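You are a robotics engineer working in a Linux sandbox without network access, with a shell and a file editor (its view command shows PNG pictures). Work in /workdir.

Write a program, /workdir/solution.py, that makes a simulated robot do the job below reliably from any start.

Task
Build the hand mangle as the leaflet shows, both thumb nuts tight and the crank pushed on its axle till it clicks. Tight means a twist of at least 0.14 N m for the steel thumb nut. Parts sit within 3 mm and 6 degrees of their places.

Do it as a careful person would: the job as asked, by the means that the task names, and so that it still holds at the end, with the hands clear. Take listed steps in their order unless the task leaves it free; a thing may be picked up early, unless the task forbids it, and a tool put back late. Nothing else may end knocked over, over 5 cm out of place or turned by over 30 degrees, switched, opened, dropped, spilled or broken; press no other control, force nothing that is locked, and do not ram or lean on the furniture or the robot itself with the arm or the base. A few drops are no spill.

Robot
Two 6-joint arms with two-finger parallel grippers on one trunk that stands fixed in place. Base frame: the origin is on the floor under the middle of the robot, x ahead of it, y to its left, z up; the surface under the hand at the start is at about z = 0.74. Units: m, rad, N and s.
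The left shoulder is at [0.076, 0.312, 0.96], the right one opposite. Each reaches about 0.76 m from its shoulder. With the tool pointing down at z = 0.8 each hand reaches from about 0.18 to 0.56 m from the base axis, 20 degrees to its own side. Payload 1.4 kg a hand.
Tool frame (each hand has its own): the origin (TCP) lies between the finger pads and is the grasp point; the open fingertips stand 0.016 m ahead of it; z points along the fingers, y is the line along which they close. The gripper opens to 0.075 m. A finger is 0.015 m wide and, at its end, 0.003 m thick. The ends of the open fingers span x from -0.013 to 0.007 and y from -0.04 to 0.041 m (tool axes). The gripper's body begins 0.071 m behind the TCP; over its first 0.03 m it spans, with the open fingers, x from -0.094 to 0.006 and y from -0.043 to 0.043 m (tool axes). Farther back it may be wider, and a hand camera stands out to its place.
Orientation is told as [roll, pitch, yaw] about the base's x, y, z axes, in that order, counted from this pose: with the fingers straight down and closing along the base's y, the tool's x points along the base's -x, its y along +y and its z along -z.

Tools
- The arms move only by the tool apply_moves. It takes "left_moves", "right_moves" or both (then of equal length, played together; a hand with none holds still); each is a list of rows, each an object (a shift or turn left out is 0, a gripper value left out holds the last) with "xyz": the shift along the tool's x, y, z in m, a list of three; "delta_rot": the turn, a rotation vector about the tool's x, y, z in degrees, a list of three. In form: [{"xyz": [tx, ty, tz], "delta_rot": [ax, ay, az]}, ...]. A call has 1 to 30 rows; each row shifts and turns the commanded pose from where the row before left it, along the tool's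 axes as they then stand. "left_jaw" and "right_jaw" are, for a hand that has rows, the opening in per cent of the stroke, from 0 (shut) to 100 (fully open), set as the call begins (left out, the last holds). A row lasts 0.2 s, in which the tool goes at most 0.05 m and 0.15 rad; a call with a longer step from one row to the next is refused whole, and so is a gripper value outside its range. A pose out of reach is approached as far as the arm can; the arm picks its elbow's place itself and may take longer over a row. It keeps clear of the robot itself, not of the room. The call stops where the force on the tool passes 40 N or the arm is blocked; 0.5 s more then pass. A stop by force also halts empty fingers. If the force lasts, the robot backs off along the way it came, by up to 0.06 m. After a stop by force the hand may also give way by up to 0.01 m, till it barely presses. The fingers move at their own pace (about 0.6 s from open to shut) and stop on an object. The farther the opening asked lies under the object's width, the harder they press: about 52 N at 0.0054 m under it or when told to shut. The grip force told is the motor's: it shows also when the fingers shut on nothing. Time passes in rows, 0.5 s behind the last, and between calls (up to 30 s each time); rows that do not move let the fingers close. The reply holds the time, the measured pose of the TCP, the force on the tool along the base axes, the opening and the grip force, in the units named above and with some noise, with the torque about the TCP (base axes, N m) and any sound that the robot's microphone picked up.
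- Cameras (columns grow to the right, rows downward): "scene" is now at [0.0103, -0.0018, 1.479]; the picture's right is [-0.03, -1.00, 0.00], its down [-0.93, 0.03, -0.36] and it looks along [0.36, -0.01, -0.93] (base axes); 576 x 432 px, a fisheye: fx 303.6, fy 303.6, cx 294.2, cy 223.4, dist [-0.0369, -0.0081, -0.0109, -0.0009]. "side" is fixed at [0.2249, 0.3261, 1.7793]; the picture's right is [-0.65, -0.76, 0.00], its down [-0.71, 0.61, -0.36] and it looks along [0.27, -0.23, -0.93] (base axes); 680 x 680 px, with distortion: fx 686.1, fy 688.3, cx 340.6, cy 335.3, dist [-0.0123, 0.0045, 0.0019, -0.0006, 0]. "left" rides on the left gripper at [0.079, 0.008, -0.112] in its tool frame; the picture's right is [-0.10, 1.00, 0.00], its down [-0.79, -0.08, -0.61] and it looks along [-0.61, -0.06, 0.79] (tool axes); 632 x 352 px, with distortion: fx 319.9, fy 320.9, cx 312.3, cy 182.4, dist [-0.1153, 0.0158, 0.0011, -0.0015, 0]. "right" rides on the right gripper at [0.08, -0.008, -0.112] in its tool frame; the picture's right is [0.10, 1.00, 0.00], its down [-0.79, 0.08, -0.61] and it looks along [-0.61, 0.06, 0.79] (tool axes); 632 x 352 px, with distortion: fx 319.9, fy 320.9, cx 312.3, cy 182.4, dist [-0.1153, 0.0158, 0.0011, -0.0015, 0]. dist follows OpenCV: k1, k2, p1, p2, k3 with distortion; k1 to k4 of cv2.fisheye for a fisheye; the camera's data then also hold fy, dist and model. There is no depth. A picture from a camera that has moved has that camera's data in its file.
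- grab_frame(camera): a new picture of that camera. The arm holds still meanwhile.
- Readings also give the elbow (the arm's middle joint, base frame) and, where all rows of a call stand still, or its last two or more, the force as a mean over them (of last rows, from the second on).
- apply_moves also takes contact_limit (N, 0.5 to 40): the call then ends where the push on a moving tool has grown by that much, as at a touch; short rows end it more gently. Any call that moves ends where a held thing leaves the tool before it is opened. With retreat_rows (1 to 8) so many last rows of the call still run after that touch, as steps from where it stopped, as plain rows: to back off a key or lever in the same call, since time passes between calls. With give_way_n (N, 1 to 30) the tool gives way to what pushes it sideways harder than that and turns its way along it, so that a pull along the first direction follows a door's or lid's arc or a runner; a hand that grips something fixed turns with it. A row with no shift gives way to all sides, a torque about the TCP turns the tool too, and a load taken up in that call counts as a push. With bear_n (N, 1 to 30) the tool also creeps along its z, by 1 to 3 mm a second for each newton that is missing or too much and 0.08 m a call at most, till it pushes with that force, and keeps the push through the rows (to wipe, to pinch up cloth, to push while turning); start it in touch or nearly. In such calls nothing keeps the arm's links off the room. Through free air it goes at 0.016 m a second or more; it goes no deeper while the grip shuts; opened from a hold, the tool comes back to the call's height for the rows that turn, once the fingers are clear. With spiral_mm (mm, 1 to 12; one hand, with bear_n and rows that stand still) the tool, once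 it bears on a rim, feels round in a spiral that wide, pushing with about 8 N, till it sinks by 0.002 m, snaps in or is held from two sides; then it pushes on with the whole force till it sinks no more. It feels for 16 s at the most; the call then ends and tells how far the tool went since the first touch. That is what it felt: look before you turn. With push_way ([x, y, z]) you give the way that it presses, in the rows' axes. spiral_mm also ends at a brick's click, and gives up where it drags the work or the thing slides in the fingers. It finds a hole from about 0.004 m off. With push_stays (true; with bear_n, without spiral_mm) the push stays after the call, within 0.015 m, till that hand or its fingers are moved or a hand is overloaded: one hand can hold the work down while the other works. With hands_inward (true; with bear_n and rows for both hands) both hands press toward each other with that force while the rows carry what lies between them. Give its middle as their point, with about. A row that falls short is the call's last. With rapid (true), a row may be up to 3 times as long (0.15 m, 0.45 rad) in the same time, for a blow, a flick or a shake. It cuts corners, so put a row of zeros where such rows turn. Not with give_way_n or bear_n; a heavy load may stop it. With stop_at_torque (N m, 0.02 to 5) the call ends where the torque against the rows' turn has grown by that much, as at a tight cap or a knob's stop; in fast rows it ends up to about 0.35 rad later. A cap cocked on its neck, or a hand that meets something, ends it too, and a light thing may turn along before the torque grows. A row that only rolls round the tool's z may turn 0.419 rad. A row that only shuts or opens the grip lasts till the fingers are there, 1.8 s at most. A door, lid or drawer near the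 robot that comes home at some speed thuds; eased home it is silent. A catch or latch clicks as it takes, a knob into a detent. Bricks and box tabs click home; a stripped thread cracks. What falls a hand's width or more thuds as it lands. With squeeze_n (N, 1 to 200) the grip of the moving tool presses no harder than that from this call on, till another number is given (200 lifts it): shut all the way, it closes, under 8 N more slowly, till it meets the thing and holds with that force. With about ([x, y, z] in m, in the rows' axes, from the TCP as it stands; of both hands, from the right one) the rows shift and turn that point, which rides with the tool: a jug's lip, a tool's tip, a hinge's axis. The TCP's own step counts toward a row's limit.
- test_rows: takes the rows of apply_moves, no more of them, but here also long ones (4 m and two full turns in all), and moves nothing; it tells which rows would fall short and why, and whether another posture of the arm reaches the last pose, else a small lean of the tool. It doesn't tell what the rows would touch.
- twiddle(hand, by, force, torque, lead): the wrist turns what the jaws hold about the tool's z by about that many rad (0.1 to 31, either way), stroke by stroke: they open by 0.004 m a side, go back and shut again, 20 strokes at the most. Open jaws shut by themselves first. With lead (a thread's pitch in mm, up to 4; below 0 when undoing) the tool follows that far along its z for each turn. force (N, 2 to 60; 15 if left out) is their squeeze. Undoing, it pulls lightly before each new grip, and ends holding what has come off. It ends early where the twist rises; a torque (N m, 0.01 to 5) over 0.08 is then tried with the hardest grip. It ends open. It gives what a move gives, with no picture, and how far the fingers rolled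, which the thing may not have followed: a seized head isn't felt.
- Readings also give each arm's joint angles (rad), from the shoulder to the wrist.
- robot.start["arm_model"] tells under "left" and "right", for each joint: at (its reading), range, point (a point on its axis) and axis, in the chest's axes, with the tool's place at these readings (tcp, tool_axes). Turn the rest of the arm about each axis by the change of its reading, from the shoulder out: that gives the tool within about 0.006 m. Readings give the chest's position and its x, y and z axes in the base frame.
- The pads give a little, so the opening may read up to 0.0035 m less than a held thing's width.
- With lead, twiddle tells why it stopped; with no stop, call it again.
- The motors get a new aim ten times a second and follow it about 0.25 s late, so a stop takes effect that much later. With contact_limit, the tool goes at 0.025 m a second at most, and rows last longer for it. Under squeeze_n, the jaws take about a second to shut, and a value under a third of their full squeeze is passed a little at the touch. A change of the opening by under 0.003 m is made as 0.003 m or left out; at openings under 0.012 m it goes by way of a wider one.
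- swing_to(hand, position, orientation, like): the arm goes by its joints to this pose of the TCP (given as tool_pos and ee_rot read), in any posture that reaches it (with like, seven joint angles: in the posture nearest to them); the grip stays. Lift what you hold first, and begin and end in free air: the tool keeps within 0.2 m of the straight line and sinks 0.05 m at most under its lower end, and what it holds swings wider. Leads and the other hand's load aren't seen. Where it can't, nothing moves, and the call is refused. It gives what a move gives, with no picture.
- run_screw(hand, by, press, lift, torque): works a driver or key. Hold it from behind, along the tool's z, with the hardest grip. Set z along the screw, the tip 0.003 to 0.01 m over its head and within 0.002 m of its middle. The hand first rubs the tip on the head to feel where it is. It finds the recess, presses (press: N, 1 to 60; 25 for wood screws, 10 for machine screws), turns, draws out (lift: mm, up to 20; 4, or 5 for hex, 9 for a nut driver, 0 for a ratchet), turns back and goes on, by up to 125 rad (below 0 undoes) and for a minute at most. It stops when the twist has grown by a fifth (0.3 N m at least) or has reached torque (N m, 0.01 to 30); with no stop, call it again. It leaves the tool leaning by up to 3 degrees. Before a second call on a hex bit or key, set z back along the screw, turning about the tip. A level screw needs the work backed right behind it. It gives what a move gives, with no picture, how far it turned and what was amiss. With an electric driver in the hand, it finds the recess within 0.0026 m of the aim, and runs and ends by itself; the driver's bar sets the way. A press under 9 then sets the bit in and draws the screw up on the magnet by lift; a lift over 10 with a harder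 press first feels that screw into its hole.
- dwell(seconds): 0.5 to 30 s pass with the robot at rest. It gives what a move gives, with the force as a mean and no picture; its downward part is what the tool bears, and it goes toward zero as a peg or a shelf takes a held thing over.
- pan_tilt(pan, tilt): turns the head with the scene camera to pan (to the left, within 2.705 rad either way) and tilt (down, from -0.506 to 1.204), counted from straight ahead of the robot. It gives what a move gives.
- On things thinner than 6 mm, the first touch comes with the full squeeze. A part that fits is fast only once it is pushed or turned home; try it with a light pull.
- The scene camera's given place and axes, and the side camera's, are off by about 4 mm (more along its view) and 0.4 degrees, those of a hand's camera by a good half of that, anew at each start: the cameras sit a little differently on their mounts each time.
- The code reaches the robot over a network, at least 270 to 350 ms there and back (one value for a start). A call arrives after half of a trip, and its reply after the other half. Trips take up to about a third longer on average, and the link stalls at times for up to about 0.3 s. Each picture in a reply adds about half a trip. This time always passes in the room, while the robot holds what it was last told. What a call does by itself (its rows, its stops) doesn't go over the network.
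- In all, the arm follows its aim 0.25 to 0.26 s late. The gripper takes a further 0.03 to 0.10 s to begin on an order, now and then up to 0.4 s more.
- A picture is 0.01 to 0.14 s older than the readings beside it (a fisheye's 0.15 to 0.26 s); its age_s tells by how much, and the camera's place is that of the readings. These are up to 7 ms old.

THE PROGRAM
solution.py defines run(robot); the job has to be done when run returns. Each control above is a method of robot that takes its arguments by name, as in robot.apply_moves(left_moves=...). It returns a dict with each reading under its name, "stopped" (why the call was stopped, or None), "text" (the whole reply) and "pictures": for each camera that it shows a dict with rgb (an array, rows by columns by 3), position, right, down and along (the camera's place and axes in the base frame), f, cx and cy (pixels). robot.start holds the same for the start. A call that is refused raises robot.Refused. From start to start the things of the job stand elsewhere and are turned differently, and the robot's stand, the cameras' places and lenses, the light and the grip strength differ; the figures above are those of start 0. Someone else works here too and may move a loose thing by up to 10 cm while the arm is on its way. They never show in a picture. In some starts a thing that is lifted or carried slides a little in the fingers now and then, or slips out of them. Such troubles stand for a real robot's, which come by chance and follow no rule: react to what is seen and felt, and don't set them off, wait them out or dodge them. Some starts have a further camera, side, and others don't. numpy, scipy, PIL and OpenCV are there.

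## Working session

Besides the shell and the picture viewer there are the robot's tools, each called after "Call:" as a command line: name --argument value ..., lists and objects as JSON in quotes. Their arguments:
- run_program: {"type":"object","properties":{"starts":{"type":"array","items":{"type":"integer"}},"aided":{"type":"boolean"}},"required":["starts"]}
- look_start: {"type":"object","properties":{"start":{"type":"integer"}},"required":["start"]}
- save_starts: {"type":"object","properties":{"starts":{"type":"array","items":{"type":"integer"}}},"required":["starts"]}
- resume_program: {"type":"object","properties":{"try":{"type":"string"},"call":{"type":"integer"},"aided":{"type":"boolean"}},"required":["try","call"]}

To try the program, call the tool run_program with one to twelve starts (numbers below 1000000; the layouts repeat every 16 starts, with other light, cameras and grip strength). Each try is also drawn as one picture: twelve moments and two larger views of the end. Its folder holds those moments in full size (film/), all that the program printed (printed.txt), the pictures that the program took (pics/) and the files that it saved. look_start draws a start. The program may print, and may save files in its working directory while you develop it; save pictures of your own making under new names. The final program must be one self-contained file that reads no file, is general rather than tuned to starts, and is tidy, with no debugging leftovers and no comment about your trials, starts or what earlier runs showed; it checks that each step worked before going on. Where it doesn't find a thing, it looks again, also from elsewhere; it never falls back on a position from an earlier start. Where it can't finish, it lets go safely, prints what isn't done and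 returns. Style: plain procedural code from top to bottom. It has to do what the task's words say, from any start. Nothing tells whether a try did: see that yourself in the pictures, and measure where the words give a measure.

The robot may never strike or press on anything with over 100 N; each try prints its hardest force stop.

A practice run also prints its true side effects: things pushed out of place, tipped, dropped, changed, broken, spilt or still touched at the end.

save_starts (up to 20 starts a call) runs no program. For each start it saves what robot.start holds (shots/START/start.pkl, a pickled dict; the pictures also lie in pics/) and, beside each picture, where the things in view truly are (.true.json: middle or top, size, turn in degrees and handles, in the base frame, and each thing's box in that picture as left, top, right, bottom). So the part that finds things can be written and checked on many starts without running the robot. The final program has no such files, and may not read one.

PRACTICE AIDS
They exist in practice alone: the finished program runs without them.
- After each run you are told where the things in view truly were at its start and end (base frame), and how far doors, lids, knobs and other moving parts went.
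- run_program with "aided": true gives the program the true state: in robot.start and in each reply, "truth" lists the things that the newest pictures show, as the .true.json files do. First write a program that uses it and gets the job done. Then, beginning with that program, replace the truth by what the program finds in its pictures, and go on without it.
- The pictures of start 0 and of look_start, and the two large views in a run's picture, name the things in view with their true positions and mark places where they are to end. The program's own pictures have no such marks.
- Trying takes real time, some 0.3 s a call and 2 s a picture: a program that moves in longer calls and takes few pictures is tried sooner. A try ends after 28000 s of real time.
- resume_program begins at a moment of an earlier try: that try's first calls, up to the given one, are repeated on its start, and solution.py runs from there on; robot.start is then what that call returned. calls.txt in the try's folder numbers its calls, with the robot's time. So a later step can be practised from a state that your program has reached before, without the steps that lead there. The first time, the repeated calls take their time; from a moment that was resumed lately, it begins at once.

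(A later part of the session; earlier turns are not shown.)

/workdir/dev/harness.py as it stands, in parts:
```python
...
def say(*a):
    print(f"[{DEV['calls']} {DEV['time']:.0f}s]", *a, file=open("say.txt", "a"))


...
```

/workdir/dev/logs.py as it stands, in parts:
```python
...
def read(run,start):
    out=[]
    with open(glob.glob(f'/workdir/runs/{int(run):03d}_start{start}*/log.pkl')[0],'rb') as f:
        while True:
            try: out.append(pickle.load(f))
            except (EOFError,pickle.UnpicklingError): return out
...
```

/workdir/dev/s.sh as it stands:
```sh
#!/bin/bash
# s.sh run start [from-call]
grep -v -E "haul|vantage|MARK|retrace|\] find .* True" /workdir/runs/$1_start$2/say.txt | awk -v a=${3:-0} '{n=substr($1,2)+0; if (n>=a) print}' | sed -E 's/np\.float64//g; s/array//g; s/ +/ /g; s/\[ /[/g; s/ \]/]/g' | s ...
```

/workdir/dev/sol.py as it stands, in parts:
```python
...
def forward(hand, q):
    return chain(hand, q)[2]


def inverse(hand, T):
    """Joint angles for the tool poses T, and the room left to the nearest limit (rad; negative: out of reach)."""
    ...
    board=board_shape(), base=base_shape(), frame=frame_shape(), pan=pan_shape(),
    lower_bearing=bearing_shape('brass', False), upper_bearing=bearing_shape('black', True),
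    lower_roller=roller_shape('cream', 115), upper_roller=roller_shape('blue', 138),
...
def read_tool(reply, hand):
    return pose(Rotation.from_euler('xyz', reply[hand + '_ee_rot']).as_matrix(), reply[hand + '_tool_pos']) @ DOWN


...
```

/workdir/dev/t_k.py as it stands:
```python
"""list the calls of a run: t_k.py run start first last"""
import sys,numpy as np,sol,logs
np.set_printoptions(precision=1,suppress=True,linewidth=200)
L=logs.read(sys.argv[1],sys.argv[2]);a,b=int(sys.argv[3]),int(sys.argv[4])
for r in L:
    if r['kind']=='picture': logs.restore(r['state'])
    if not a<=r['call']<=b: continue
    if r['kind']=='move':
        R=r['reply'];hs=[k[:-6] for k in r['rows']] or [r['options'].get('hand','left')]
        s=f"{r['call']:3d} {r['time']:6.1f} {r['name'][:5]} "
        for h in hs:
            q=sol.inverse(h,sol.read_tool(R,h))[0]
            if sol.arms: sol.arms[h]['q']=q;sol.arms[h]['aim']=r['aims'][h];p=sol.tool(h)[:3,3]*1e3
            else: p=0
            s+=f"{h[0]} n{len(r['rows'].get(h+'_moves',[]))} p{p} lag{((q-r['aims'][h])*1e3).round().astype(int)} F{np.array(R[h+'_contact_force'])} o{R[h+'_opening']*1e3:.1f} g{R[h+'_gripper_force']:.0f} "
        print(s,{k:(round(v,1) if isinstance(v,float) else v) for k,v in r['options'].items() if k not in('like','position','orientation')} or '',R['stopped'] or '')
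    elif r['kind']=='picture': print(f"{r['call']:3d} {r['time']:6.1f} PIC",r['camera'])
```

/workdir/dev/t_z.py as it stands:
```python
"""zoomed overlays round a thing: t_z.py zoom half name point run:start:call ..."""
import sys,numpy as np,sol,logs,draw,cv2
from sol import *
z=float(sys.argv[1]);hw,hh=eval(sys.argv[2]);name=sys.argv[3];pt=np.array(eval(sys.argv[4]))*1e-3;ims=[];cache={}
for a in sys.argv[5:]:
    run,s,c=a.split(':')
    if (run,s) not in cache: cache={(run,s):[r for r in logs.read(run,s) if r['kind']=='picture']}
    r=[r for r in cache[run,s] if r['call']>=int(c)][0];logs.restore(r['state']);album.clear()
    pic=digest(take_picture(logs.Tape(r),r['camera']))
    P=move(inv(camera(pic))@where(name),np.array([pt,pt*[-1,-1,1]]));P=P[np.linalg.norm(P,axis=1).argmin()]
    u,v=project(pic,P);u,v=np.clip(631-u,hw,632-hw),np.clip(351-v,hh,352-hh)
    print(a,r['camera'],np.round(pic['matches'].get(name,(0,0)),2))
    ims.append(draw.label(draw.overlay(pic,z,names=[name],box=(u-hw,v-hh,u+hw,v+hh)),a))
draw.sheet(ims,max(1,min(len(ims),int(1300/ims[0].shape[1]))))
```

View /workdir/v/a.png

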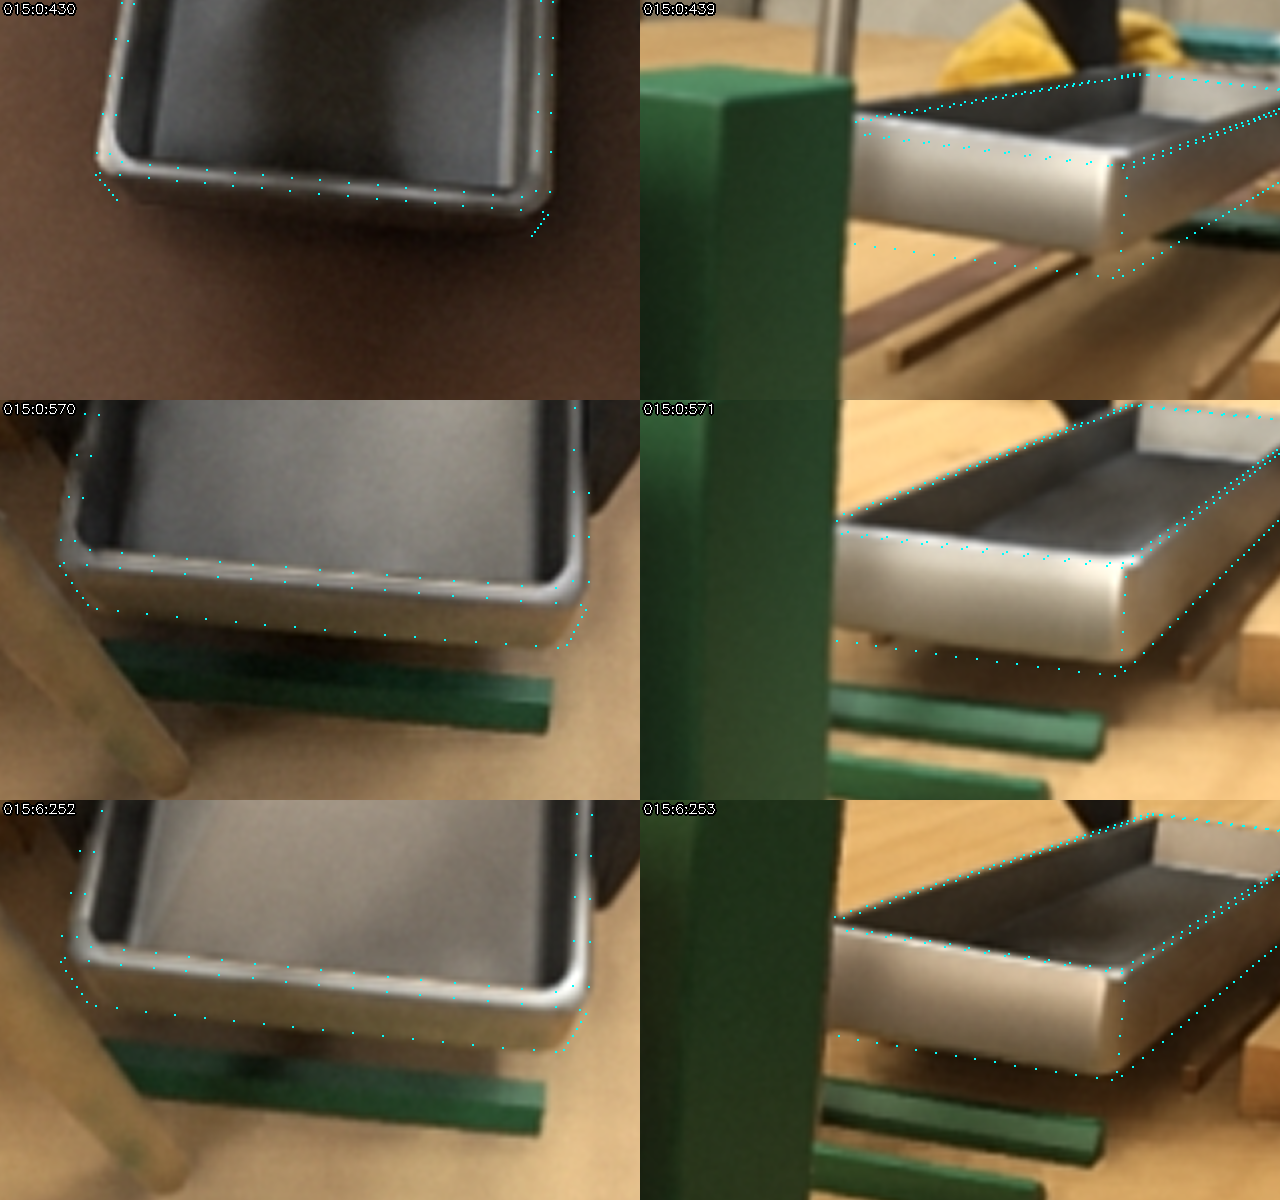

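```bash
cd /workdir; for s in 1 4 5 7 10; do echo "== $s"; dev/s.sh 015 $s | grep -v "push\|pick True" | awk '/PLAN 7 /{p=1} /PLAN 11 /{p=0} p' | sed -E 's/ yaw [-0-9.]+//; s/upper_bearing/UB/g' | cut -c1-135 | head -n 48; done
```

```text
== 1
[674 1370s] PLAN 7 UB_2 left score 1.05 w 26 drop 0.007 lean 0 0
[680 1389s] poke left [-0.7 9.5 1.6] [0. -8.7 -5.]
[685 1399s] room 1.0 true [-0.2 -12.9 98.] tilt 90 e [-0.4 -1.1 0.5]
[699 1430s] lined [0.3 -0. 20.8] 0.3 [0.7, 0.69] true [2.4 97.2 135.] tilt 0 e [0.5 -0.2 0.]
[701 1434s] sink 9.4 [-0.2 0.1 15.4] 0.3
[705 1439s] lined [-0.9 0. 0.] [-0.5 -0.3 23.9] 0.6 [0.67, 0.61] true [1.5 96.1 138.] tilt 0 e [0.5 0.8 0.1]
[707 1443s] sink 9.1 [-2.6 0.2 15.2] 2.7
[716 1459s] lined [0. 1.5 0.] [-0.5 1.4 19.2] 1.6 [0.75, 0.62] true [2.2 98.2 133.] tilt 0 e [-0.3 0.3 0.5]
[718 1463s] sink 9.0 [-1. 2.4 15.1] 2.7
[732 1489s] lined [1.2 -0.9 0.] [1.2 -1.7 19.1] 2.2 [0.7, 0.67] true [3.7 94.4 133.] tilt 0 e [-0.1 1. 0.4]
[734 1494s] sink 9.1 [-1.3 -2. 15.1] 2.5
[739 1502s] lined [1.5 0.6 0.] [1.2 0.6 20.9] 1.4 [0.69, 0.71] true [3.4 97.4 135.] tilt 0 e [0.2 0.2 0.1]
[741 1506s] sink -5.4 [-0.2 0.2 1.6] 0.4
[746 1512s] RELEASE UB_2 True 0.6 true [2.4 97.2 114.] tilt 3 e [-0.6 0.1 0.2]
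[746 1512s] PLAN 8 UB_1 right score -6.11 w 26 drop 0.0 lean 100 10
[746 1512s] STAGE UB_1 [-200.9 -265.6 13.2] up [-1. -0. -0.] ('left', 5.1, ([-84. , 207.1, 13.]), ([1., 0., -0.]), 50, 50)
[761 1552s] laid [-72.8 217.2 13.] true [-71.9 218.1 13.] tilt 90 e [-0.9 -0.9 0.]
[761 1552s] PLAN 8 UB_1 left score 0.52 w 26 drop 0.007 lean 20 70
[767 1570s] poke right [0.1 -9.1 -0.9] [4.9 8.1 -3.3]
[772 1580s] room -1.0 true [0.9 -13.8 98.] tilt 90 e [-0.7 3.6 0.6]
[776 1591s] come_to failed UB_1 False
[776 1591s] pick False o 40.0
[781 1602s] PLAN 8 UB_1 left score 0.62 w 26 drop 0.007 lean 20 70
[785 1615s] poke right [-0. -8.9 1.] [4.9 8.1 -3.3]
[791 1627s] room -1.0 true [0.4 -9.8 98.] tilt 90 e [-0. -0.3 0.4]
[809 1670s] lined [-0.2 0.7 22.2] 0.7 [0.68, 0.68] true [-3. -96.9 136.] tilt 1 e [0.4 0.4 0.4]
[811 1675s] sink -1.7 [1.4 2.3 5.3] 2.8
[816 1679s] RELEASE UB_1 True 1.1 true [-1.9 -97.7 114.] tilt 1 e [-0.7 0.5 0.1]
[816 1679s] PLAN 9 buffer_2 left score 1.20 w 20 drop 0.0 lean 2 0
[834 1734s] lined [-0.6 -0.4 15.8] 0.7 [0.39, 0.68] true [1.4 97.1 142.] tilt 8 e [0.8 0.4 0.8]
[836 1739s] sink 7.6 [-5.4 0.9 6.7] 5.5
[849 1764s] lined [0.6 0.3 0.] [0.4 -0.3 14.9] 0.5 [0.42, 0.14] true [-0.7 97.9 147.] tilt 4 e [3.8 -0.2 -5.1]
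[852 1772s] sink 0.9 [5. -0.1 0.4] 5.0
[864 1801s] does not sit buffer_2 3.6 [3.7 96.6 128.7] true [3.5 96.4 129.] tilt 12 e [0.2 0.2 -0.3]
[864 1801s] RELEASE buffer_2 False False true [3.5 96.4 129.] tilt 12 e [0.2 0.2 -0.3]
[864 1801s] PLAN 9 buffer_2 left score 1.19 w 20 drop 0.0 lean 15 20
[885 1852s] lined [0.2 -0.4 15.] 0.4 [0.79, 0.74] true [3.4 97.4 142.] tilt 2 e [-0.3 0.1 0.]
[887 1857s] sink 14.6 [4.1 -0.4 13.6] 4.3
[906 1896s] lined [-0.6 0.6 0.] [0.9 -0. 15.6] 1.0 [0.71, 0.61] true [4.3 97.5 142.] tilt 4 e [-0.6 0.1 0.6]
[908 1901s] sink 12.6 [4.1 0.1 11.6] 4.2
[912 1906s] lined [-0.9 0.6 0.] [-0.9 0.2 15.9] 1.0 [0.59, 0.52] true [2.2 98.2 142.] tilt 8 e [-0.4 -0.1 0.9]
[914 1912s] sink 9.1 [2.6 -0.3 8.1] 2.7
[918 1916s] lined [0.3 1.5 0.] [0.5 0.9 16.5] 1.1 [0.49, 0.47] true [3.2 98.4 144.] tilt 20 e [0. 0.7 -0.5]
[920 1922s] sink 14.5 [2.7 0.9 13.5] 2.9
[939 1965s] lined [-0.6 -1.5 0.] [0.3 -1.8 13.3] 1.8 [0.44, 0.06] true [-3.6 96.5 140.] tilt 3 e [6.4 -0.4 0.3]
[941 1970s] sink -0.3 [-0.5 -0.5 -0.3] 0.8
[953 1998s] does not sit buffer_2 9.2 [-6.2 95.2 124.8] true [-5.5 95.3 124.] tilt 0 e [-0.8 -0.1 0.8]
[953 1998s] RELEASE buffer_2 False False true [-5.5 95.3 124.] tilt 0 e [-0.8 -0.1 0.8]
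== 4
[683 1434s] PLAN 7 UB_1 left score -5.29 w 26 drop 0.007 lean 10 10
[683 1434s] STAGE UB_1 [-232.5 267.3 13.8] up [-0. 0. 1.] ('left', 6.6, ([-200., 246., 0.]), ([0., 0., 1.]), 20, 20)
[698 1473s] laid [-200.9 246.5 13.9] true [-201.8 246.2 14.] tilt 0 e [0.9 0.3 -0.1]
[698 1473s] PLAN 7 UB_1 left score 1.05 w 26 drop 0.007 lean 0 0
[703 1484s] poke left [0.7 9.1 0.3] [0. -8.7 -5.]
[708 1495s] room 1.0 true [-0.7 -12.2 98.] tilt 90 e [0.2 -1.7 0.6]
[725 1532s] lined [0.3 0.1 22.8] 0.3 [0.71, 0.65] true [3. 95.8 136.] tilt 0 e [0. 0.8 1.]
[727 1537s] sink 9.3 [-1.7 0.5 15.3] 1.9
[733 1548s] lined [-0.9 0. 0.] [-0.9 -0.5 22.1] 1.1 [0.76, 0.62] true [2. 95.6 136.] tilt 0 e [-0.1 0.4 0.4]
[735 1553s] sink 9.3 [-3.1 -0.2 15.4] 3.1
[744 1569s] lined [-0.3 1.2 0.] [0.3 0.8 21.8] 0.9 [0.7, 0.67] true [2.9 96.7 136.] tilt 0 e [0. 0.5 0.1]
[746 1574s] sink 8.9 [-2.5 1.3 15.] 2.9
[756 1594s] lined [0.9 -1.2 0.] [-0. -1.1 20.6] 1.1 [0.78, 0.66] true [3.1 94.8 134.] tilt 1 e [-0.4 0.6 0.8]
[757 1598s] sink -0.2 [-0.2 -0.9 6.8] 0.9
[762 1603s] RELEASE UB_1 True 1.1 true [2. 95.6 114.] tilt 3 e [0.7 0.3 0.4]
[762 1603s] PLAN 8 UB_2 left score 0.96 w 26 drop 0.007 lean 20 20
[770 1624s] poke right [-0.5 -8.7 0.4] [4.9 8.1 -3.3]
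[776 1636s] room -1.0 true [0.5 -14.1 98.] tilt 90 e [0.8 4.2 0.4]
[795 1683s] lined [0.1 -0.4 22.1] 0.4 [0.78, 0.65] true [-2.9 -96.9 136.] tilt 0 e [0.1 -0.5 0.4]
[797 1688s] sink 0.9 [-0.1 -0.6 7.9] 0.7
[802 1694s] RELEASE UB_2 True 0.9 true [-2.9 -96.9 114.] tilt 2 e [0. -0.2 0.5]
[802 1694s] PLAN 9 buffer_1 left score 1.20 w 20 drop 0.0 lean 0 0
[820 1739s] lined [0.1 0.2 14.4] 0.3 [0.49, 0.82] true [2.9 96.7 141.] tilt 1 e [0.4 0.8 0.4]
[825 1751s] sink -1.8 [-0.5 0.6 -1.8] 0.8
[830 1756s] RELEASE buffer_1 True 0.1 true [1.8 97.6 127.] tilt 2 e [0.4 -0.3 0.1]
[830 1756s] PLAN 10 buffer_2 right score 1.20 w 20 drop 0.0 lean 1 0
[850 1807s] lined [-0.6 0.2 15.5] 0.7 [0.51, 0.88] true [-3.9 -97. 142.] tilt 1 e [0.9 0.3 0.5]
[852 1813s] sink 0.3 [-0.5 0.7 0.3] 0.9
[857 1818s] RELEASE buffer_2 True 0.9 true [-1.9 -96.8 127.] tilt 3 e [0.3 0.3 0.4]
== 5
[520 1290s] PLAN 7 UB_1 left score 1.03 w 26 drop 0.007 lean 10 10
[526 1309s] poke left [0.6 9.1 -1.] [0. -8.7 -5.]
[531 1320s] room 1.0 true [0.3 -12.1 98.] tilt 90 e [0.5 -3.1 0.4]
[548 1359s] lined [-0.1 -0.4 21.6] 0.4 [0.73, 0.75] true [0. 95.4 135.] tilt 0 e [-0.7 0.7 0.9]
[550 1364s] sink 9.3 [-1.6 -0.5 15.4] 1.7
[559 1381s] lined [0. 0.9 0.] [-0.3 1. 20.8] 1.2 [0.75, 0.65] true [-0.1 96.4 135.] tilt 0 e [-0.8 1.3 0.1]
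[561 1386s] sink -3.7 [0.4 0.6 3.3] 0.8
[566 1391s] RELEASE UB_1 True 0.6 true [0.9 96.5 114.] tilt 1 e [-1.1 0.6 0.7]
[566 1391s] PLAN 8 UB_2 left score 0.98 w 26 drop 0.007 lean 20 20
[574 1411s] poke right [0.6 -9.2 1.7] [6.3 7.1 -3.1]
[580 1423s] room -1.0 true [0.7 -16.1 98.] tilt 90 e [0.3 6.5 0.4]
[602 1480s] lined [0.4 -0.2 22.] 0.5 [0.74, 0.73] true [-0.8 -97.7 136.] tilt 0 e [0.4 0.7 0.2]
[604 1485s] sink 9.3 [-1. 0.6 15.4] 1.3
[608 1490s] lined [-0.6 0.6 0.] [-0.7 0.9 20.] 1.1 [0.74, 0.76] true [-1.9 -96.8 134.] tilt 0 e [0.3 0.9 0.3]
[610 1495s] sink 9.6 [-1.9 1.2 15.6] 2.3
[616 1507s] lined [-0.9 -0.9 0.] [-1.6 -0.7 22.1] 1.8 [0.69, 0.73] true [-2.8 -97.9 136.] tilt 0 e [0.3 0.4 0.3]
[618 1512s] sink 9.7 [-2.1 -0.5 15.8] 2.1
[624 1523s] lined [1.2 0.6 0.] [1.6 0. 20.5] 1.7 [0.75, 0.72] true [0.2 -97.6 134.] tilt 0 e [0.4 0.9 0.7]
[626 1528s] sink 9.3 [0. 0.6 15.3] 0.7
[640 1555s] lined [0. -1.5 0.] [0.5 -1. 22.1] 1.1 [0.78, 0.73] true [-0.7 -98.7 136.] tilt 0 e [0.4 1.1 0.3]
[642 1560s] sink -1.4 [0.7 0.3 5.6] 0.9
[647 1565s] RELEASE UB_2 True 0.6 true [-1.9 -96.8 114.] tilt 0 e [0.6 0.1 0.3]
[647 1565s] PLAN 9 buffer_1 left score 0.69 w 20 drop 0.0 lean 42 40
[665 1618s] lined [-0.3 0.3 15.6] 0.5 [0.5, 0.92] true [-1.1 96.3 142.] tilt 0 e [0.1 1.4 0.6]
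[667 1624s] sink 0.9 [-0.8 0.4 0.9] 0.9
[672 1629s] RELEASE buffer_1 True 1.9 true [-1.1 96.3 128.] tilt 0 e [-0.3 1.3 -0.2]
[672 1629s] PLAN 10 buffer_2 right score 1.22 w 20 drop 0.0 lean 0 0
[694 1688s] lined [0.1 -0.7 14.2] 0.7 [0.54, 0.96] true [-0.8 -97.7 141.] tilt 0 e [0.3 0.3 0.2]
[696 1694s] sink 0.8 [-0.3 -0.7 0.8] 0.8
[708 1724s] RELEASE buffer_2 True 2.6 true [-1.8 -97.8 128.] tilt 4 e [0.5 0.7 0.5]
== 7
[388 911s] PLAN 7 UB_1 left score 1.05 w 26 drop 0.007 lean 0 0
[394 930s] poke left [-0.9 9.3 -0.5] [0. -8.7 -5.]
[399 940s] room 1.0 true [0.5 -14.1 98.] tilt 90 e [0.3 -0.4 0.4]
[423 996s] lined [0.2 -0.9 20.5] 1.0 [0.68, 0.65] true [1.1 94.6 134.] tilt 0 e [-0.9 1.4 0.7]
[425 1000s] sink 8.9 [-0.8 -0.2 15.] 0.9
[431 1012s] lined [-0.3 0.6 0.] [-0.4 -0.1 19.2] 0.5 [0.69, 0.65] true [0. 95.4 133.] tilt 0 e [-0.5 1.3 0.4]
[433 1017s] sink 0.1 [-0.5 -1.5 7.1] 1.6
[438 1022s] RELEASE UB_1 True 0.6 true [0.1 94.4 114.] tilt 3 e [-0.5 2.5 0.1]
[438 1022s] PLAN 8 UB_2 right score 1.04 w 26 drop 0.007 lean 10 10
[444 1038s] poke right [0.6 -8.5 1.1] [4.9 8.1 -3.3]
[450 1050s] room -1.0 true [0.7 -16.1 98.] tilt 90 e [-0.1 5.3 0.3]
[477 1115s] lined [-0.7 0.3 21.8] 0.8 [0.75, 0.68] true [-2.7 -98.9 136.] tilt 0 e [1. 1.6 0.1]
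[479 1120s] sink 11.9 [-1. 0.2 14.9] 1.1
[491 1141s] lined [0.6 -0.3 0.] [-0.4 0.3 21.2] 0.5 [0.78, 0.74] true [-2.7 -98.9 135.] tilt 0 e [1.4 1.7 0.5]
[493 1146s] sink 12.2 [-1. 0.2 15.2] 1.0
[498 1154s] lined [0.9 -0.6 0.] [1.3 -0.3 20.3] 1.4 [0.78, 0.7] true [-0.7 -98.7 134.] tilt 0 e [1.1 1. 0.5]
[500 1159s] sink -0.2 [0.5 -0.6 3.8] 0.9
[505 1164s] RELEASE UB_2 True 1.3 true [-1.6 -99.8 114.] tilt 3 e [0.8 1.9 0.3]
[505 1164s] PLAN 9 buffer_1 right score 0.95 w 20 drop 0.0 lean 41 40
[521 1208s] lined [0.3 -0.7 14.5] 0.8 [0.31, 0.37] true [1.1 94.6 143.] tilt 1 e [-0.4 2.1 -1.5]
[523 1214s] sink -1.7 [-1.1 -2. -1.7] 2.3
[528 1219s] RELEASE buffer_1 True 0.9 true [0.1 94.4 128.] tilt 1 e [-0.5 2. -0.3]
[528 1219s] PLAN 10 buffer_2 right score 0.33 w 20 drop 0.0 lean 29 40
[528 1219s] STAGE buffer_2 [-204.9 -271.2 8.2] up [0. 0.2 1.] ('right', 5.9, ([-104., -330., 0.]), ([0., 0., 1.]), 29, 30)
[532 1234s] come_to failed buffer_2 [-204.4 -271.9 8.1]
[532 1234s] pick False o 34.3
[532 1234s] PLAN 10 buffer_2 right score 0.60 w 20 drop 0.0 lean 29 40
[535 1243s] come_to failed buffer_2 [-203.2 -270.9 8.2]
[535 1243s] pick False o 34.3
[535 1243s] PLAN 10 buffer_2 right score -5.22 w 20 drop 0.0 lean 35 40
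[535 1243s] STAGE buffer_2 [-203.2 -270.9 8.2] up [-0. 0.2 1.] None
[535 1243s] PLAN 10 buffer_2 right score -5.22 w 20 drop 0.0 lean 35 40
[535 1243s] STAGE buffer_2 [-203.2 -270.9 8.2] up [-0. 0.2 1.] None
[535 1243s] GAVE UP 10
[535 1243s] PLAN 12 nut_1 left score -5.90 w 24 drop 0.008 lean 0 0
[535 1243s] STAGE nut_1 [-65. -203.1 8.6] up [-0. 0. 1.] ('right', 6.5, ([-168., -170., 0.]), ([0., 0., 1.]), 0, 0)
[551 1284s] laid [-167.7 -170. 8.5] true [-169.2 -169.7 8.] tilt 0 e [1.5 -0.3 0.5]
[551 1284s] PLAN 12 nut_1 left score 1.15 w 24 drop 0.008 lean 0 0
[568 1333s] lined [0.3 1. 20.4] 1.0 [0.79, 0.79] true [18.1 95.3 178.] tilt 1 e [-0.3 2.3 -0.1]
[570 1337s] sink 3.4 [-1.3 1.5 10.5] 2.0
[574 1345s] lined [-0.3 -0.6 0.] [-0.1 -0.8 14.6] 0.8 [0.79, 0.79] true [17.3 93.2 172.] tilt 0 e [-0. 2.3 0.1]
[576 1349s] sink 3.5 [-1.2 -0.3 10.5] 1.2
[585 1370s] lined [-1.2 0.3 0.] [-0.6 0.3 18.2] 0.7 [0.79, 0.79] true [17.2 94.2 176.] tilt 1 e [-0.5 2. -0.3]
[588 1376s] sink 2.6 [-2.2 0.9 9.6] 2.4
[593 1387s] lined [1.5 -0.3 0.] [1.5 0.2 15.1] 1.5 [0.79, 0.8] true [19.2 94.4 173.] tilt 0 e [-0.3 2. -0.4]
[595 1392s] sink 3.0 [2.6 1.3 10.] 2.9
[598 1396s] lined [-1.5 -0.6 0.] [-1.7 -0.4 12.4] 1.7 [0.8, 0.79] true [16.3 93.1 171.] tilt 1 e [-0.7 2.4 -1.1]
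[600 1400s] sink 3.0 [-2.1 0.5 10.1] 2.2
== 10
[562 1361s] PLAN 7 UB_1 left score 1.05 w 26 drop 0.007 lean 0 0
[568 1380s] poke left [1.3 8.5 0.5] [0. -9.4 -3.4]
[573 1390s] room 1.0 true [0.9 -9. 98.] tilt 90 e [-0.8 -12.2 0.6]
[591 1434s] lined [-0.3 -0.5 19.6] 0.6 [0.74, 0.5] true [-0.1 96.4 134.] tilt 0 e [-0.8 0.4 -0.1]
[593 1440s] sink 9.1 [-1.3 -0.3 15.2] 1.3
[607 1470s] lined [0.3 0.6 0.] [0.2 0.8 21.8] 0.9 [0.66, 0.49] true [0.8 97.5 135.] tilt 0 e [-1.3 0.6 1.]
[609 1475s] sink 9.3 [-1.3 1. 15.3] 1.7
[613 1480s] lined [1.2 -0.6 0.] [1.3 -0.9 23.1] 1.6 [0.71, 0.58] true [1. 95.5 137.] tilt 0 e [-0.7 1.1 0.3]
[615 1486s] sink 9.0 [-1. -0.2 15.] 1.1
[627 1507s] lined [-1.2 0.6 0.] [-1.3 1. 21.6] 1.7 [0.76, 0.45] true [-1.2 97.3 135.] tilt 1 e [-1. 1. 0.8]
[629 1513s] sink 9.5 [-2.6 1.5 15.5] 3.0
[635 1525s] lined [-1.2 -0.9 0.] [-1.2 -0.2 22.6] 1.3 [0.71, 0.46] true [-1.1 96.3 136.] tilt 0 e [-0.9 0.8 0.9]
[637 1530s] sink 9.4 [-3. -0.1 15.4] 3.0
[656 1571s] lined [1.5 0.6 0.] [0.8 1. 20.6] 1.3 [0.68, 0.62] true [2.8 97.7 134.] tilt 1 e [-1. 0.4 0.9]
[658 1576s] sink 9.3 [1.1 0.9 15.3] 1.5
[674 1612s] lined [-0.3 -1.8 0.] [-1.1 -1.9 19.9] 2.2 [0.71, 0.57] true [-0.9 94.3 133.] tilt 0 e [-1.1 1.2 1.1]
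[676 1618s] sink 9.4 [-1.5 -1.9 15.5] 2.5
[681 1626s] lined [0.6 -1.8 0.] [0.6 -1.8 21.4] 2.0 [0.68, 0.52] true [1.1 94.6 135.] tilt 0 e [-1.4 0.9 0.7]
[683 1632s] sink 8.3 [-0.5 -2. 14.3] 2.1
[684 1633s] Stopped in try_step does not go in
[695 1656s] laid [-200.1 149.7 13.9] true [-198.8 150. 14.] tilt 0 e [-1.4 -0.2 -0.1]
[695 1656s] freed
[695 1656s] PLAN 7 UB_1 left score 1.02 w 26 drop 0.007 lean 0 0
[700 1670s] poke left [-1.6 11.9 0.3] [0. -8.7 -5.]
[704 1678s] room 1.0 true [0.2 -11.1 98.] tilt 90 e [-0.1 -9.2 1.2]
[723 1725s] lined [0.5 -0.6 22.6] 0.8 [0.62, 0.48] true [1. 95.5 136.] tilt 0 e [-1.2 1. 0.8]
[725 1730s] sink 9.2 [-1.7 0.1 15.2] 1.7
[730 1738s] lined [-0.6 0.6 0.] [-0.8 0.2 23.6] 0.9 [0.6, 0.47] true [-1.1 96.3 137.] tilt 0 e [-0.3 1.1 0.8]
[732 1744s] sink 8.7 [-1.6 -0.3 14.8] 1.6
[741 1760s] lined [0.6 0.9 0.] [0.3 1.5 20.4] 1.6 [0.65, 0.48] true [0.8 97.5 134.] tilt 0 e [-1.2 1. 0.6]
[743 1766s] sink 7.9 [-1.1 2.1 14.] 2.4
[751 1779s] lined [-0.6 -1.2 0.] [-0.7 -1.5 22.2] 1.7 [0.6, 0.43] true [-0.9 94.3 136.] tilt 0 e [-0.6 1.3 0.4]
[753 1784s] sink 8.7 [-1.8 -1.5 14.8] 2.4
[769 1820s] lined [1.5 0.3 0.] [1.7 0.5 19.1] 1.8 [0.67, 0.58] true [1.9 96.6 133.] tilt 1 e [-0.9 0.8 0.4]
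[771 1825s] sink 9.1 [1.5 -0. 15.1] 1.5
[788 1859s] lined [-1.5 0.3 0.] [-1.6 1.1 21.] 2.1 [0.73, 0.56] true [-1.3 98.3 135.] tilt 1 e [-1. -0.4 0.2]
[790 1865s] sink 8.9 [-3. 0.9 15.] 3.2
[796 1876s] lined [1.2 -1.2 0.] [1.4 -0.6 24.] 1.5 [0.66, 0.59] true [2. 95.6 138.] tilt 0 e [-1.4 0.1 0.3]
[799 1884s] sink -1.1 [0.4 0.5 5.9] 0.6
[804 1889s] RELEASE UB_1 True 0.4 true [0. 95.4 114.] tilt 1 e [-0.7 1.2 0.1]
[804 1889s] PLAN 8 UB_2 right score 0.90 w 26 drop 0.007 lean 10 10
[810 1905s] poke right [-1.6 -8.4 -0.9] [4.8 7.4 -4.8]
[816 1918s] room -1.0 true [0.7 -16.1 98.] tilt 90 e [-1.4 4.1 1.2]
[832 1954s] lined [-0. 0.1 19.3] 0.1 [0.59, 0.69] true [-0.7 -98.7 133.] tilt 0 e [-0.1 0.6 0.6]
[834 1960s] sink 8.3 [1.2 0.7 14.3] 1.4
[843 1976s] lined [0.6 -0.9 0.] [0.1 -0.9 20.6] 0.9 [0.62, 0.75] true [-0.6 -99.7 134.] tilt 0 e [-0.2 0.2 0.9]
[845 1981s] sink 9.3 [-1.3 -2.6 15.3] 2.9
[855 2000s] lined [0. 1.2 0.] [-0.8 0.8 21.3] 1.2 [0.65, 0.72] true [-1.8 -97.8 135.] tilt 0 e [0.2 0.2 0.5]
```

```bash
cd /workdir/dev; python3 t_z.py 4 53,40 buffer_2 0,0,8 015:1:833 015:1:834 015:1:848 015:1:849 015:1:856 015:1:857 015:1:884 015:1:885 015:1:905 015:1:906 015:4:849 015:4:850; python3 t_k.py 015 1 816 838 | cut -c1-140 | grep -v PIC
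```

```text
015:1:833 left [ 0.39 35.5 ]
015:1:834 right [ 0.68 17.81]
015:1:848 left [ 0.42 36.22]
015:1:849 right [ 0.14 14.93]
015:1:856 left [ 0.35 57.16]
015:1:857 right [ 0.24 38.65]
015:1:884 left [ 0.79 48.7 ]
015:1:885 right [ 0.74 15.49]
015:1:905 left [ 0.71 49.35]
015:1:906 right [ 0.61 15.14]
015:4:849 right [ 0.51 33.  ]
015:4:850 left [ 0.88 18.98]
817 1686.0 apply r n20 p[ -63.8 -554.6  258.5] lag[  9  19 -12  14  -9 -13] F[ 1.7 -0.8  1.4] o0.0 g43   
818 1691.2 apply l n22 p[-130.3 -163.7   63.8] lag[-11 -44  42   1  13   4] F[-0.9  2.8  0. ] o33.0 g0   
819 1694.4 apply l n12 p[-124.7 -165.6   50.6] lag[-10 -51  21   1 -13 -19] F[-0.1  0.5  0.8] o33.0 g0  {'left_jaw': 45.6} 
821 1698.5 apply l n13 p[-124.7 -168.8   23. ] lag[ -9 -52  27  -1 -12 -18] F[-0.7 -0.2  0.9] o33.0 g0   
822 1702.7 apply l n17 p[-124.6 -169.5   23.7] lag[-10 -51  22   1 -18 -20] F[0.3 0.2 0.2] o33.0 g0   
823 1706.9 apply l n17 p[-123.2 -169.1   24.3] lag[ -9 -50  18   3 -10 -15] F[ 0.  -0.1  0.7] o33.0 g0   
824 1709.9 apply l n6 p[-124.4 -166.9   18.9] lag[ -8 -48  36 -10  -7 -14] F[ 1.  -1.7  2.3] o15.2 g11  {'left_jaw': 0.0, 'squeeze_n': 15} 
825 1712.1 apply l n7 p[-120.4 -171.8   63.5] lag[-10   7  53 -21  -9 -13] F[ 0.  -0.3 -1.4] o15.2 g12   
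826 1716.5 apply l n17 p[ -0.5  99.6 199.4] lag[ -7  42 -50  24  14 -22] F[ 2.2 -1.   0.3] o15.2 g12   
827 1722.0 apply r n22 p[ 14.1 -56.1 201. ] lag[ -6 -16 -16  27  10 -12] F[0.6 0.1 1.4] o0.0 g43   
830 1727.2 apply l n13 p[ -8.   98.6 157.1] lag[ -9  34 -36  28 -13 -21] F[ 3.8 -1.6  0.1] o15.2 g12   
831 1730.4 apply l n12 p[ -2.9  98.2 152. ] lag[ -8  31 -28  25 -11 -18] F[ 3.6 -1.3 -0.2] o15.0 g11   
832 1733.6 apply l n12 p[ -1.4  97.6 153.2] lag[ -8  34 -36  29 -13 -17] F[ 3.2 -0.6  0.1] o14.7 g10   
835 1737.2 apply l n5 p[ -5.3  98.9 144.6] lag[ -8 -35 -51  62 -10 -17] F[ 2.5 -1.6 10.4] o15.0 g11   
836 1739.1 apply l n5 p[ -6.4  98.8 143.9] lag[ -7 -59 -43  43 -16 -16] F[-2.3 -0.6  9.4] o15.0 g10   
837 1740.7 apply l n4 p[  3.5  96.3 166.9] lag[ -7  31 -12  19 -10 -17] F[-0.6 -0.8 -0.8] o15.0 g11   
838 1743.5 apply l n10 p[ -0.5  98.1 151.9] lag[ -8  33 -32  25 -15 -21] F[ 3.5 -1.6  0.5] o15.0 g11   
```

View /workdir/v/a.png

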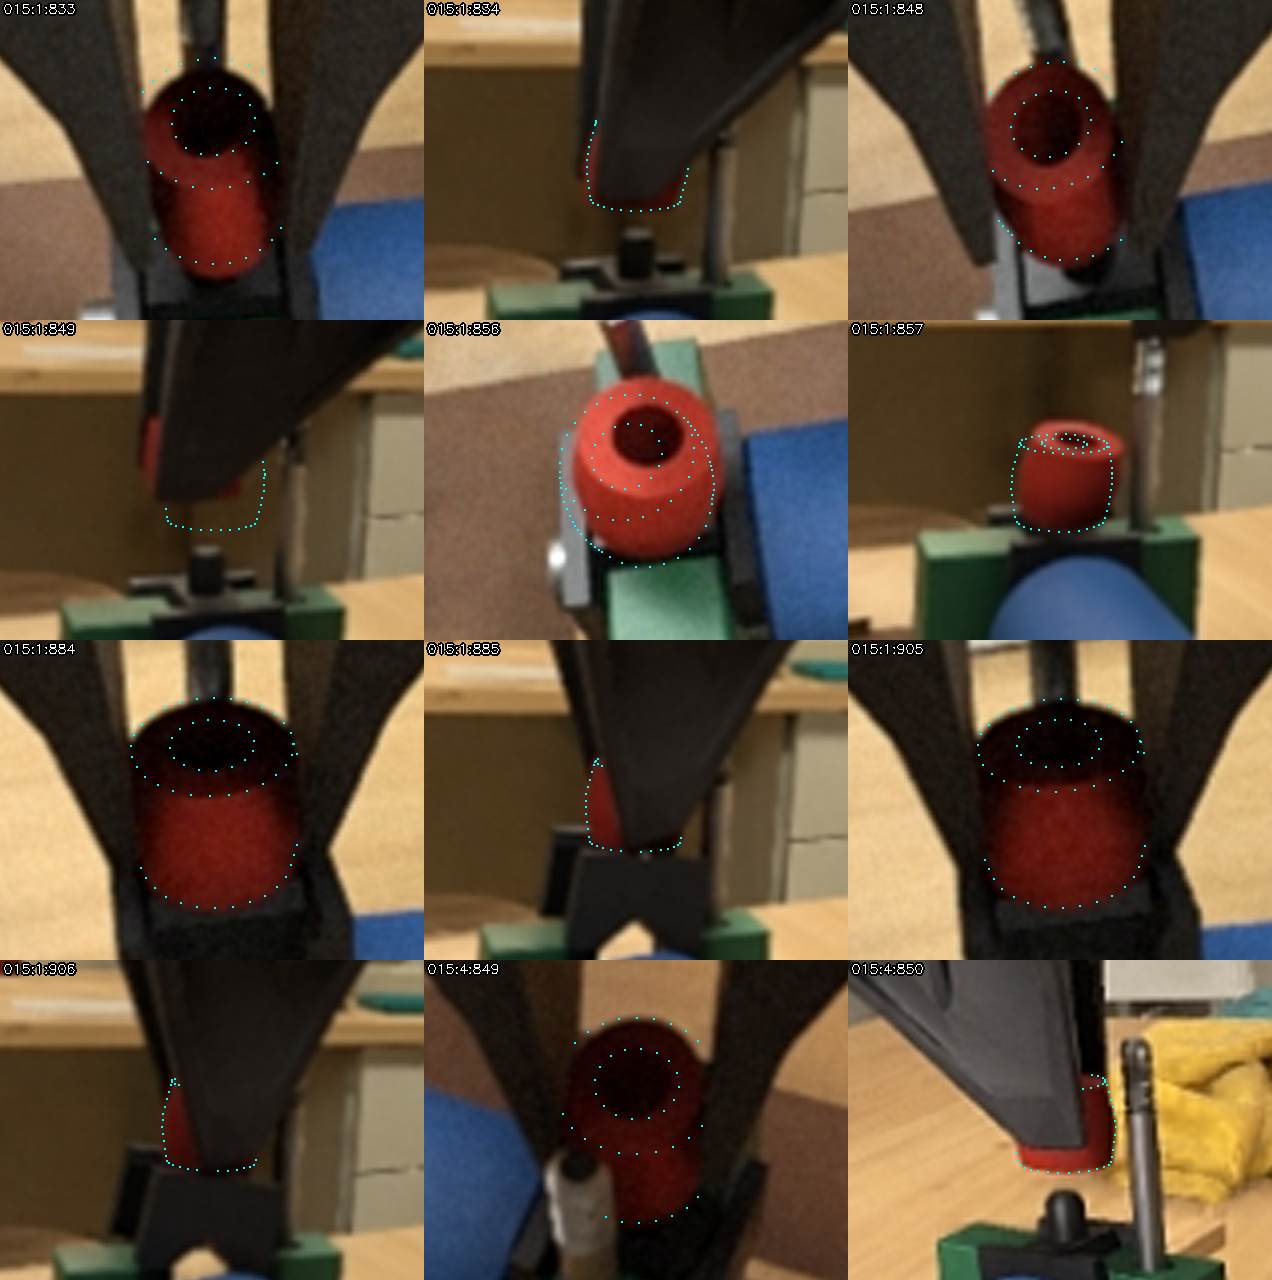

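```bash
cd /workdir/dev; cat > t_o.py <<'E'
"""all stops and off-course moves of a run: commanded vs reached"""
import sys,re,numpy as np,sol,logs
from sol import *
np.set_printoptions(precision=2,suppress=True,linewidth=200)
for s in range(11):
    calls={int(l[1:].split()[0]):l.split(']')[1].strip()[:60] for l in open(f'/workdir/runs/{int(sys.argv[1]):03d}_start{s}/say.txt') if 'off course' in l or ('STOPPED' in l and 'twiddle' not in l)}
    if not calls: continue
    seen=[]
    for r in logs.read(sys.argv[1],s):
        if r['kind']=='move' and r['call'] in calls:
            for h in [k[:-6] for k in r['rows']]:
                q=inverse(h,read_tool(r['reply'],h))[0];a=r['aims'][h]
                if any(np.abs(a-b).max()<.1 for b in seen): continue
                seen.append(a);T=forward(h,a)
                print(s,r['call'],h[0],'aim',a,'q-aim',q-a,'p',(T[:3,3]*1e3).round(),'dp',((forward(h,q)-T)[:3,3]*1e3).round(),'z',T[:3,2],'c %.2f'%inverse(h,T)[1],calls[r['call']][8:])
E
python3 t_o.py 15 | sed -E 's/ +/ /g'; grep -h "pick True" ../runs/015_start*/say.txt | awk '$NF<20 && $NF>5 && ($NF<15.0 || $NF>15.6 || 1) {printf "%s ", $NF}'
```

```text
1 1118 r aim [1.17 0.58 1.21 1.26 2.5 1.49] q-aim [ 0. -0.14 0.02 0.07 -0.01 -0. ] p [328. 56. 979.] dp [-12. -22. 50.] z [ 0.76 -0.26 -0.6 ] c 0.28 in try_step off course
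4 907 r aim [1.18 0.59 1.16 1.29 2.49 1.43] q-aim [ 0. -0.16 0.01 0.08 -0.02 -0. ] p [323. 62. 987.] dp [-14. -25. 60.] z [ 0.76 -0.24 -0.6 ] c 0.25 in try_step off course
4 1110 l aim [0.11 0.85 1.87 0.38 0.27 0.61] q-aim [-0.14 -0.03 -0.01 -0.07 0.1 -0.02] p [382. 96. 841.] dp [39. 51. -9.] z [-0.1 -0.96 -0.26] c 0.23 apply_moves stopped in row 5 (right hand): the force
4 1110 r aim [ 0.22 0.67 2.47 -1.32 0.44 0.76] q-aim [-0.17 -0.01 0.04 0.06 0.08 -0.06] p [366. -64. 863.] dp [ 35. -61. -17.] z [ 0.2 0.97 -0.1 ] c 0.21 apply_moves stopped in row 5 (right hand): the force
5 827 r aim [ 0.68 0.57 1.15 1.41 1.5 -1.33] q-aim [-0.29 0.1 -0.01 -0.05 0.02 1.22] p [397. -69. 964.] dp [ 19. -80. -34.] z [-0.03 0.07 -1. ] c 0.13 apply_moves stopped in row 8 (right hand): the held 
6 50 r aim [ 0.93 0.42 2.24 -0.02 2.09 0.74] q-aim [-0. -0.08 0.02 0.12 -0.01 0. ] p [334. -30. 794.] dp [-13. -17. 13.] z [ 0.65 0.04 -0.76] c 0.82 in come_to off course
6 162 r aim [ 0.89 0.54 2.2 -0.13 2.06 0.68] q-aim [ 0.04 -0.21 0.06 0.22 0.04 0.07] p [350. -28. 764.] dp [-31. -22. 43.] z [ 0.64 0.05 -0.76] c 0.85 in come_to off course
7 624 r aim [ 0.31 0.11 2.77 0.31 1.59 -1.09] q-aim [ 0.03 -0.09 -0.05 0.12 -0.02 0.03] p [ 202. -298. 762.] dp [ 8. 11. 19.] z [-0.05 -0.03 -1. ] c 0.28 in come_to off course
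7 631 r aim [ 0.31 -0.02 2.73 0.49 1.58 -1.09] q-aim [-0. -0.09 -0.05 0.12 -0.02 -0.01] p [ 204. -297. 789.] dp [ 5. 4. 21.] z [-0.05 -0.03 -1. ] c 0.33 in come_to off course
7 671 r aim [-0.76 0.09 1.6 1.15 1.52 -0.13] q-aim [ 0.01 0.04 0.1 -0.12 0. -0.02] p [ 297. -521. 1012.] dp [ 8. -4. -36.] z [ 0.25 -0.17 -0.95] c 0.39 in tighten off course
7 812 l aim [0.12 0.96 1.54 0.96 0.22 0.26] q-aim [-0.14 0.02 -0.01 -0.05 0.15 -0.04] p [396. 93. 871.] dp [ 21. 54. -34.] z [-0.19 -0.96 -0.2 ] c 0.18 apply_moves stopped in row 3 (right hand): the force
7 812 r aim [ 0.2 0.67 2.45 -1.25 0.43 0.81] q-aim [-0.17 -0.01 0.04 0.03 0.09 -0.04] p [368. -68. 859.] dp [ 38. -62. -13.] z [ 0.21 0.97 -0.13] c 0.29 apply_moves stopped in row 3 (right hand): the force
7 853 l aim [-0.14 0.88 1.43 1. 1.5 -0.09] q-aim [-0.02 0.01 -0. -0.02 0.09 -0.04] p [418. 342. 777.] dp [-1. 23. -5.] z [-0.16 -0.1 -0.98] c 0.53 apply_moves stopped in row 5 (right hand): the arm w
7 853 r aim [0.12 1.06 0.76 0.95 1.61 0.17] q-aim [ 0.01 0.13 0.07 0.25 -0.03 0.03] p [ 604. -231. 848.] dp [-98. -1. -76.] z [ 0.36 0.01 -0.93] c 0.16 apply_moves stopped in row 5 (right hand): the arm w
8 139 r aim [ 0.29 0.96 1.21 1.35 1.72 -0.1 ] q-aim [ 0.01 0.03 0.02 -0.01 -0.01 0.01] p [ 398. -232. 818.] dp [ -8. 3. -12.] z [-0.31 -0.25 -0.92] c 0.18 apply_moves stopped in row 6 (right hand): the held 
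9 76 r aim [ 1.25 1.33 1.51 -1.25 2.75 0.1 ] q-aim [-0.01 -0.21 -0.08 0.42 -0.12 0.09] p [377. 172. 762.] dp [12. 50. 79.] z [ 1. 0.07 -0. ] c 0.28 in lay_down off course
10 143 l aim [-0.75 0.08 1.6 1.15 1.52 -0.14] q-aim [-0.02 0.06 -0.13 0.08 0.02 -0.02] p [ 297. 518. 1014.] dp [ 1. 13. 14.] z [ 0.26 0.17 -0.95] c 0.38 in find off course
10 979 r aim [ 1.09 0.54 2.02 0.23 1.42 -0.34] q-aim [-0.02 -0.11 0.03 0.09 -0.01 -0.02] p [230. 47. 775.] dp [ -2. -16. 29.] z [ 0.03 0.37 -0.93] c 1.04 in come_to off course
10 1032 l aim [ 1.3 1.04 1.02 1.04 1.61 -0.14] q-aim [ 0. -0.05 -0.06 0.08 -0.02 -0.01] p [ 196. -136. 789.] dp [-2. -8. 38.] z [ 0.05 -0.02 -1. ] c 0.39 apply_moves stopped in row 3 (left hand): the arm wa
10 1060 l aim [ 1.2 1.2 0.92 0.65 0.78 -1.16] q-aim [-0.04 -0.07 0.03 0.09 -0.03 -0.06] p [ 182. -262. 766.] dp [17. 17. 25.] z [-0.57 -0.49 -0.66] c 0.29 in come_to off course
10 1271 l aim [-0.11 0.84 1.44 0.82 1.65 -0.14] q-aim [-0.01 0.02 0.06 0.1 0.01 -0.01] p [463. 363. 782.] dp [-50. -0. -13.] z [ 0.03 0.08 -1. ] c 0.71 apply_moves stopped in row 5 (right hand): the arm w
10 1271 r aim [0.12 1.04 0.9 0.93 1.56 0.13] q-aim [ 0.01 0.1 0.02 0.18 -0.01 0. ] p [ 576. -230. 817.] dp [-66. -3. -47.] z [ 0.27 0.04 -0.96] c 0.27 apply_moves stopped in row 5 (right hand): the arm w
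15.6 15.8 15.4 15.6 15.6 15.2 18.3 15.4 15.4 15.7 15.4 15.0 15.7 15.7 16.0 15.0 15.0 7.4 7.4 15.0 15.3 14.5 15.8 15.6 15.8 16.1 15.4 7.3 15.6 15.6 15.6 15.0 15.3 7.3 15.8 15.4 15.6 15.6 15.6 15.0 15.7 15.7 15.0 7.3 15.6 12.5 14.8 12.2 14.8 
```

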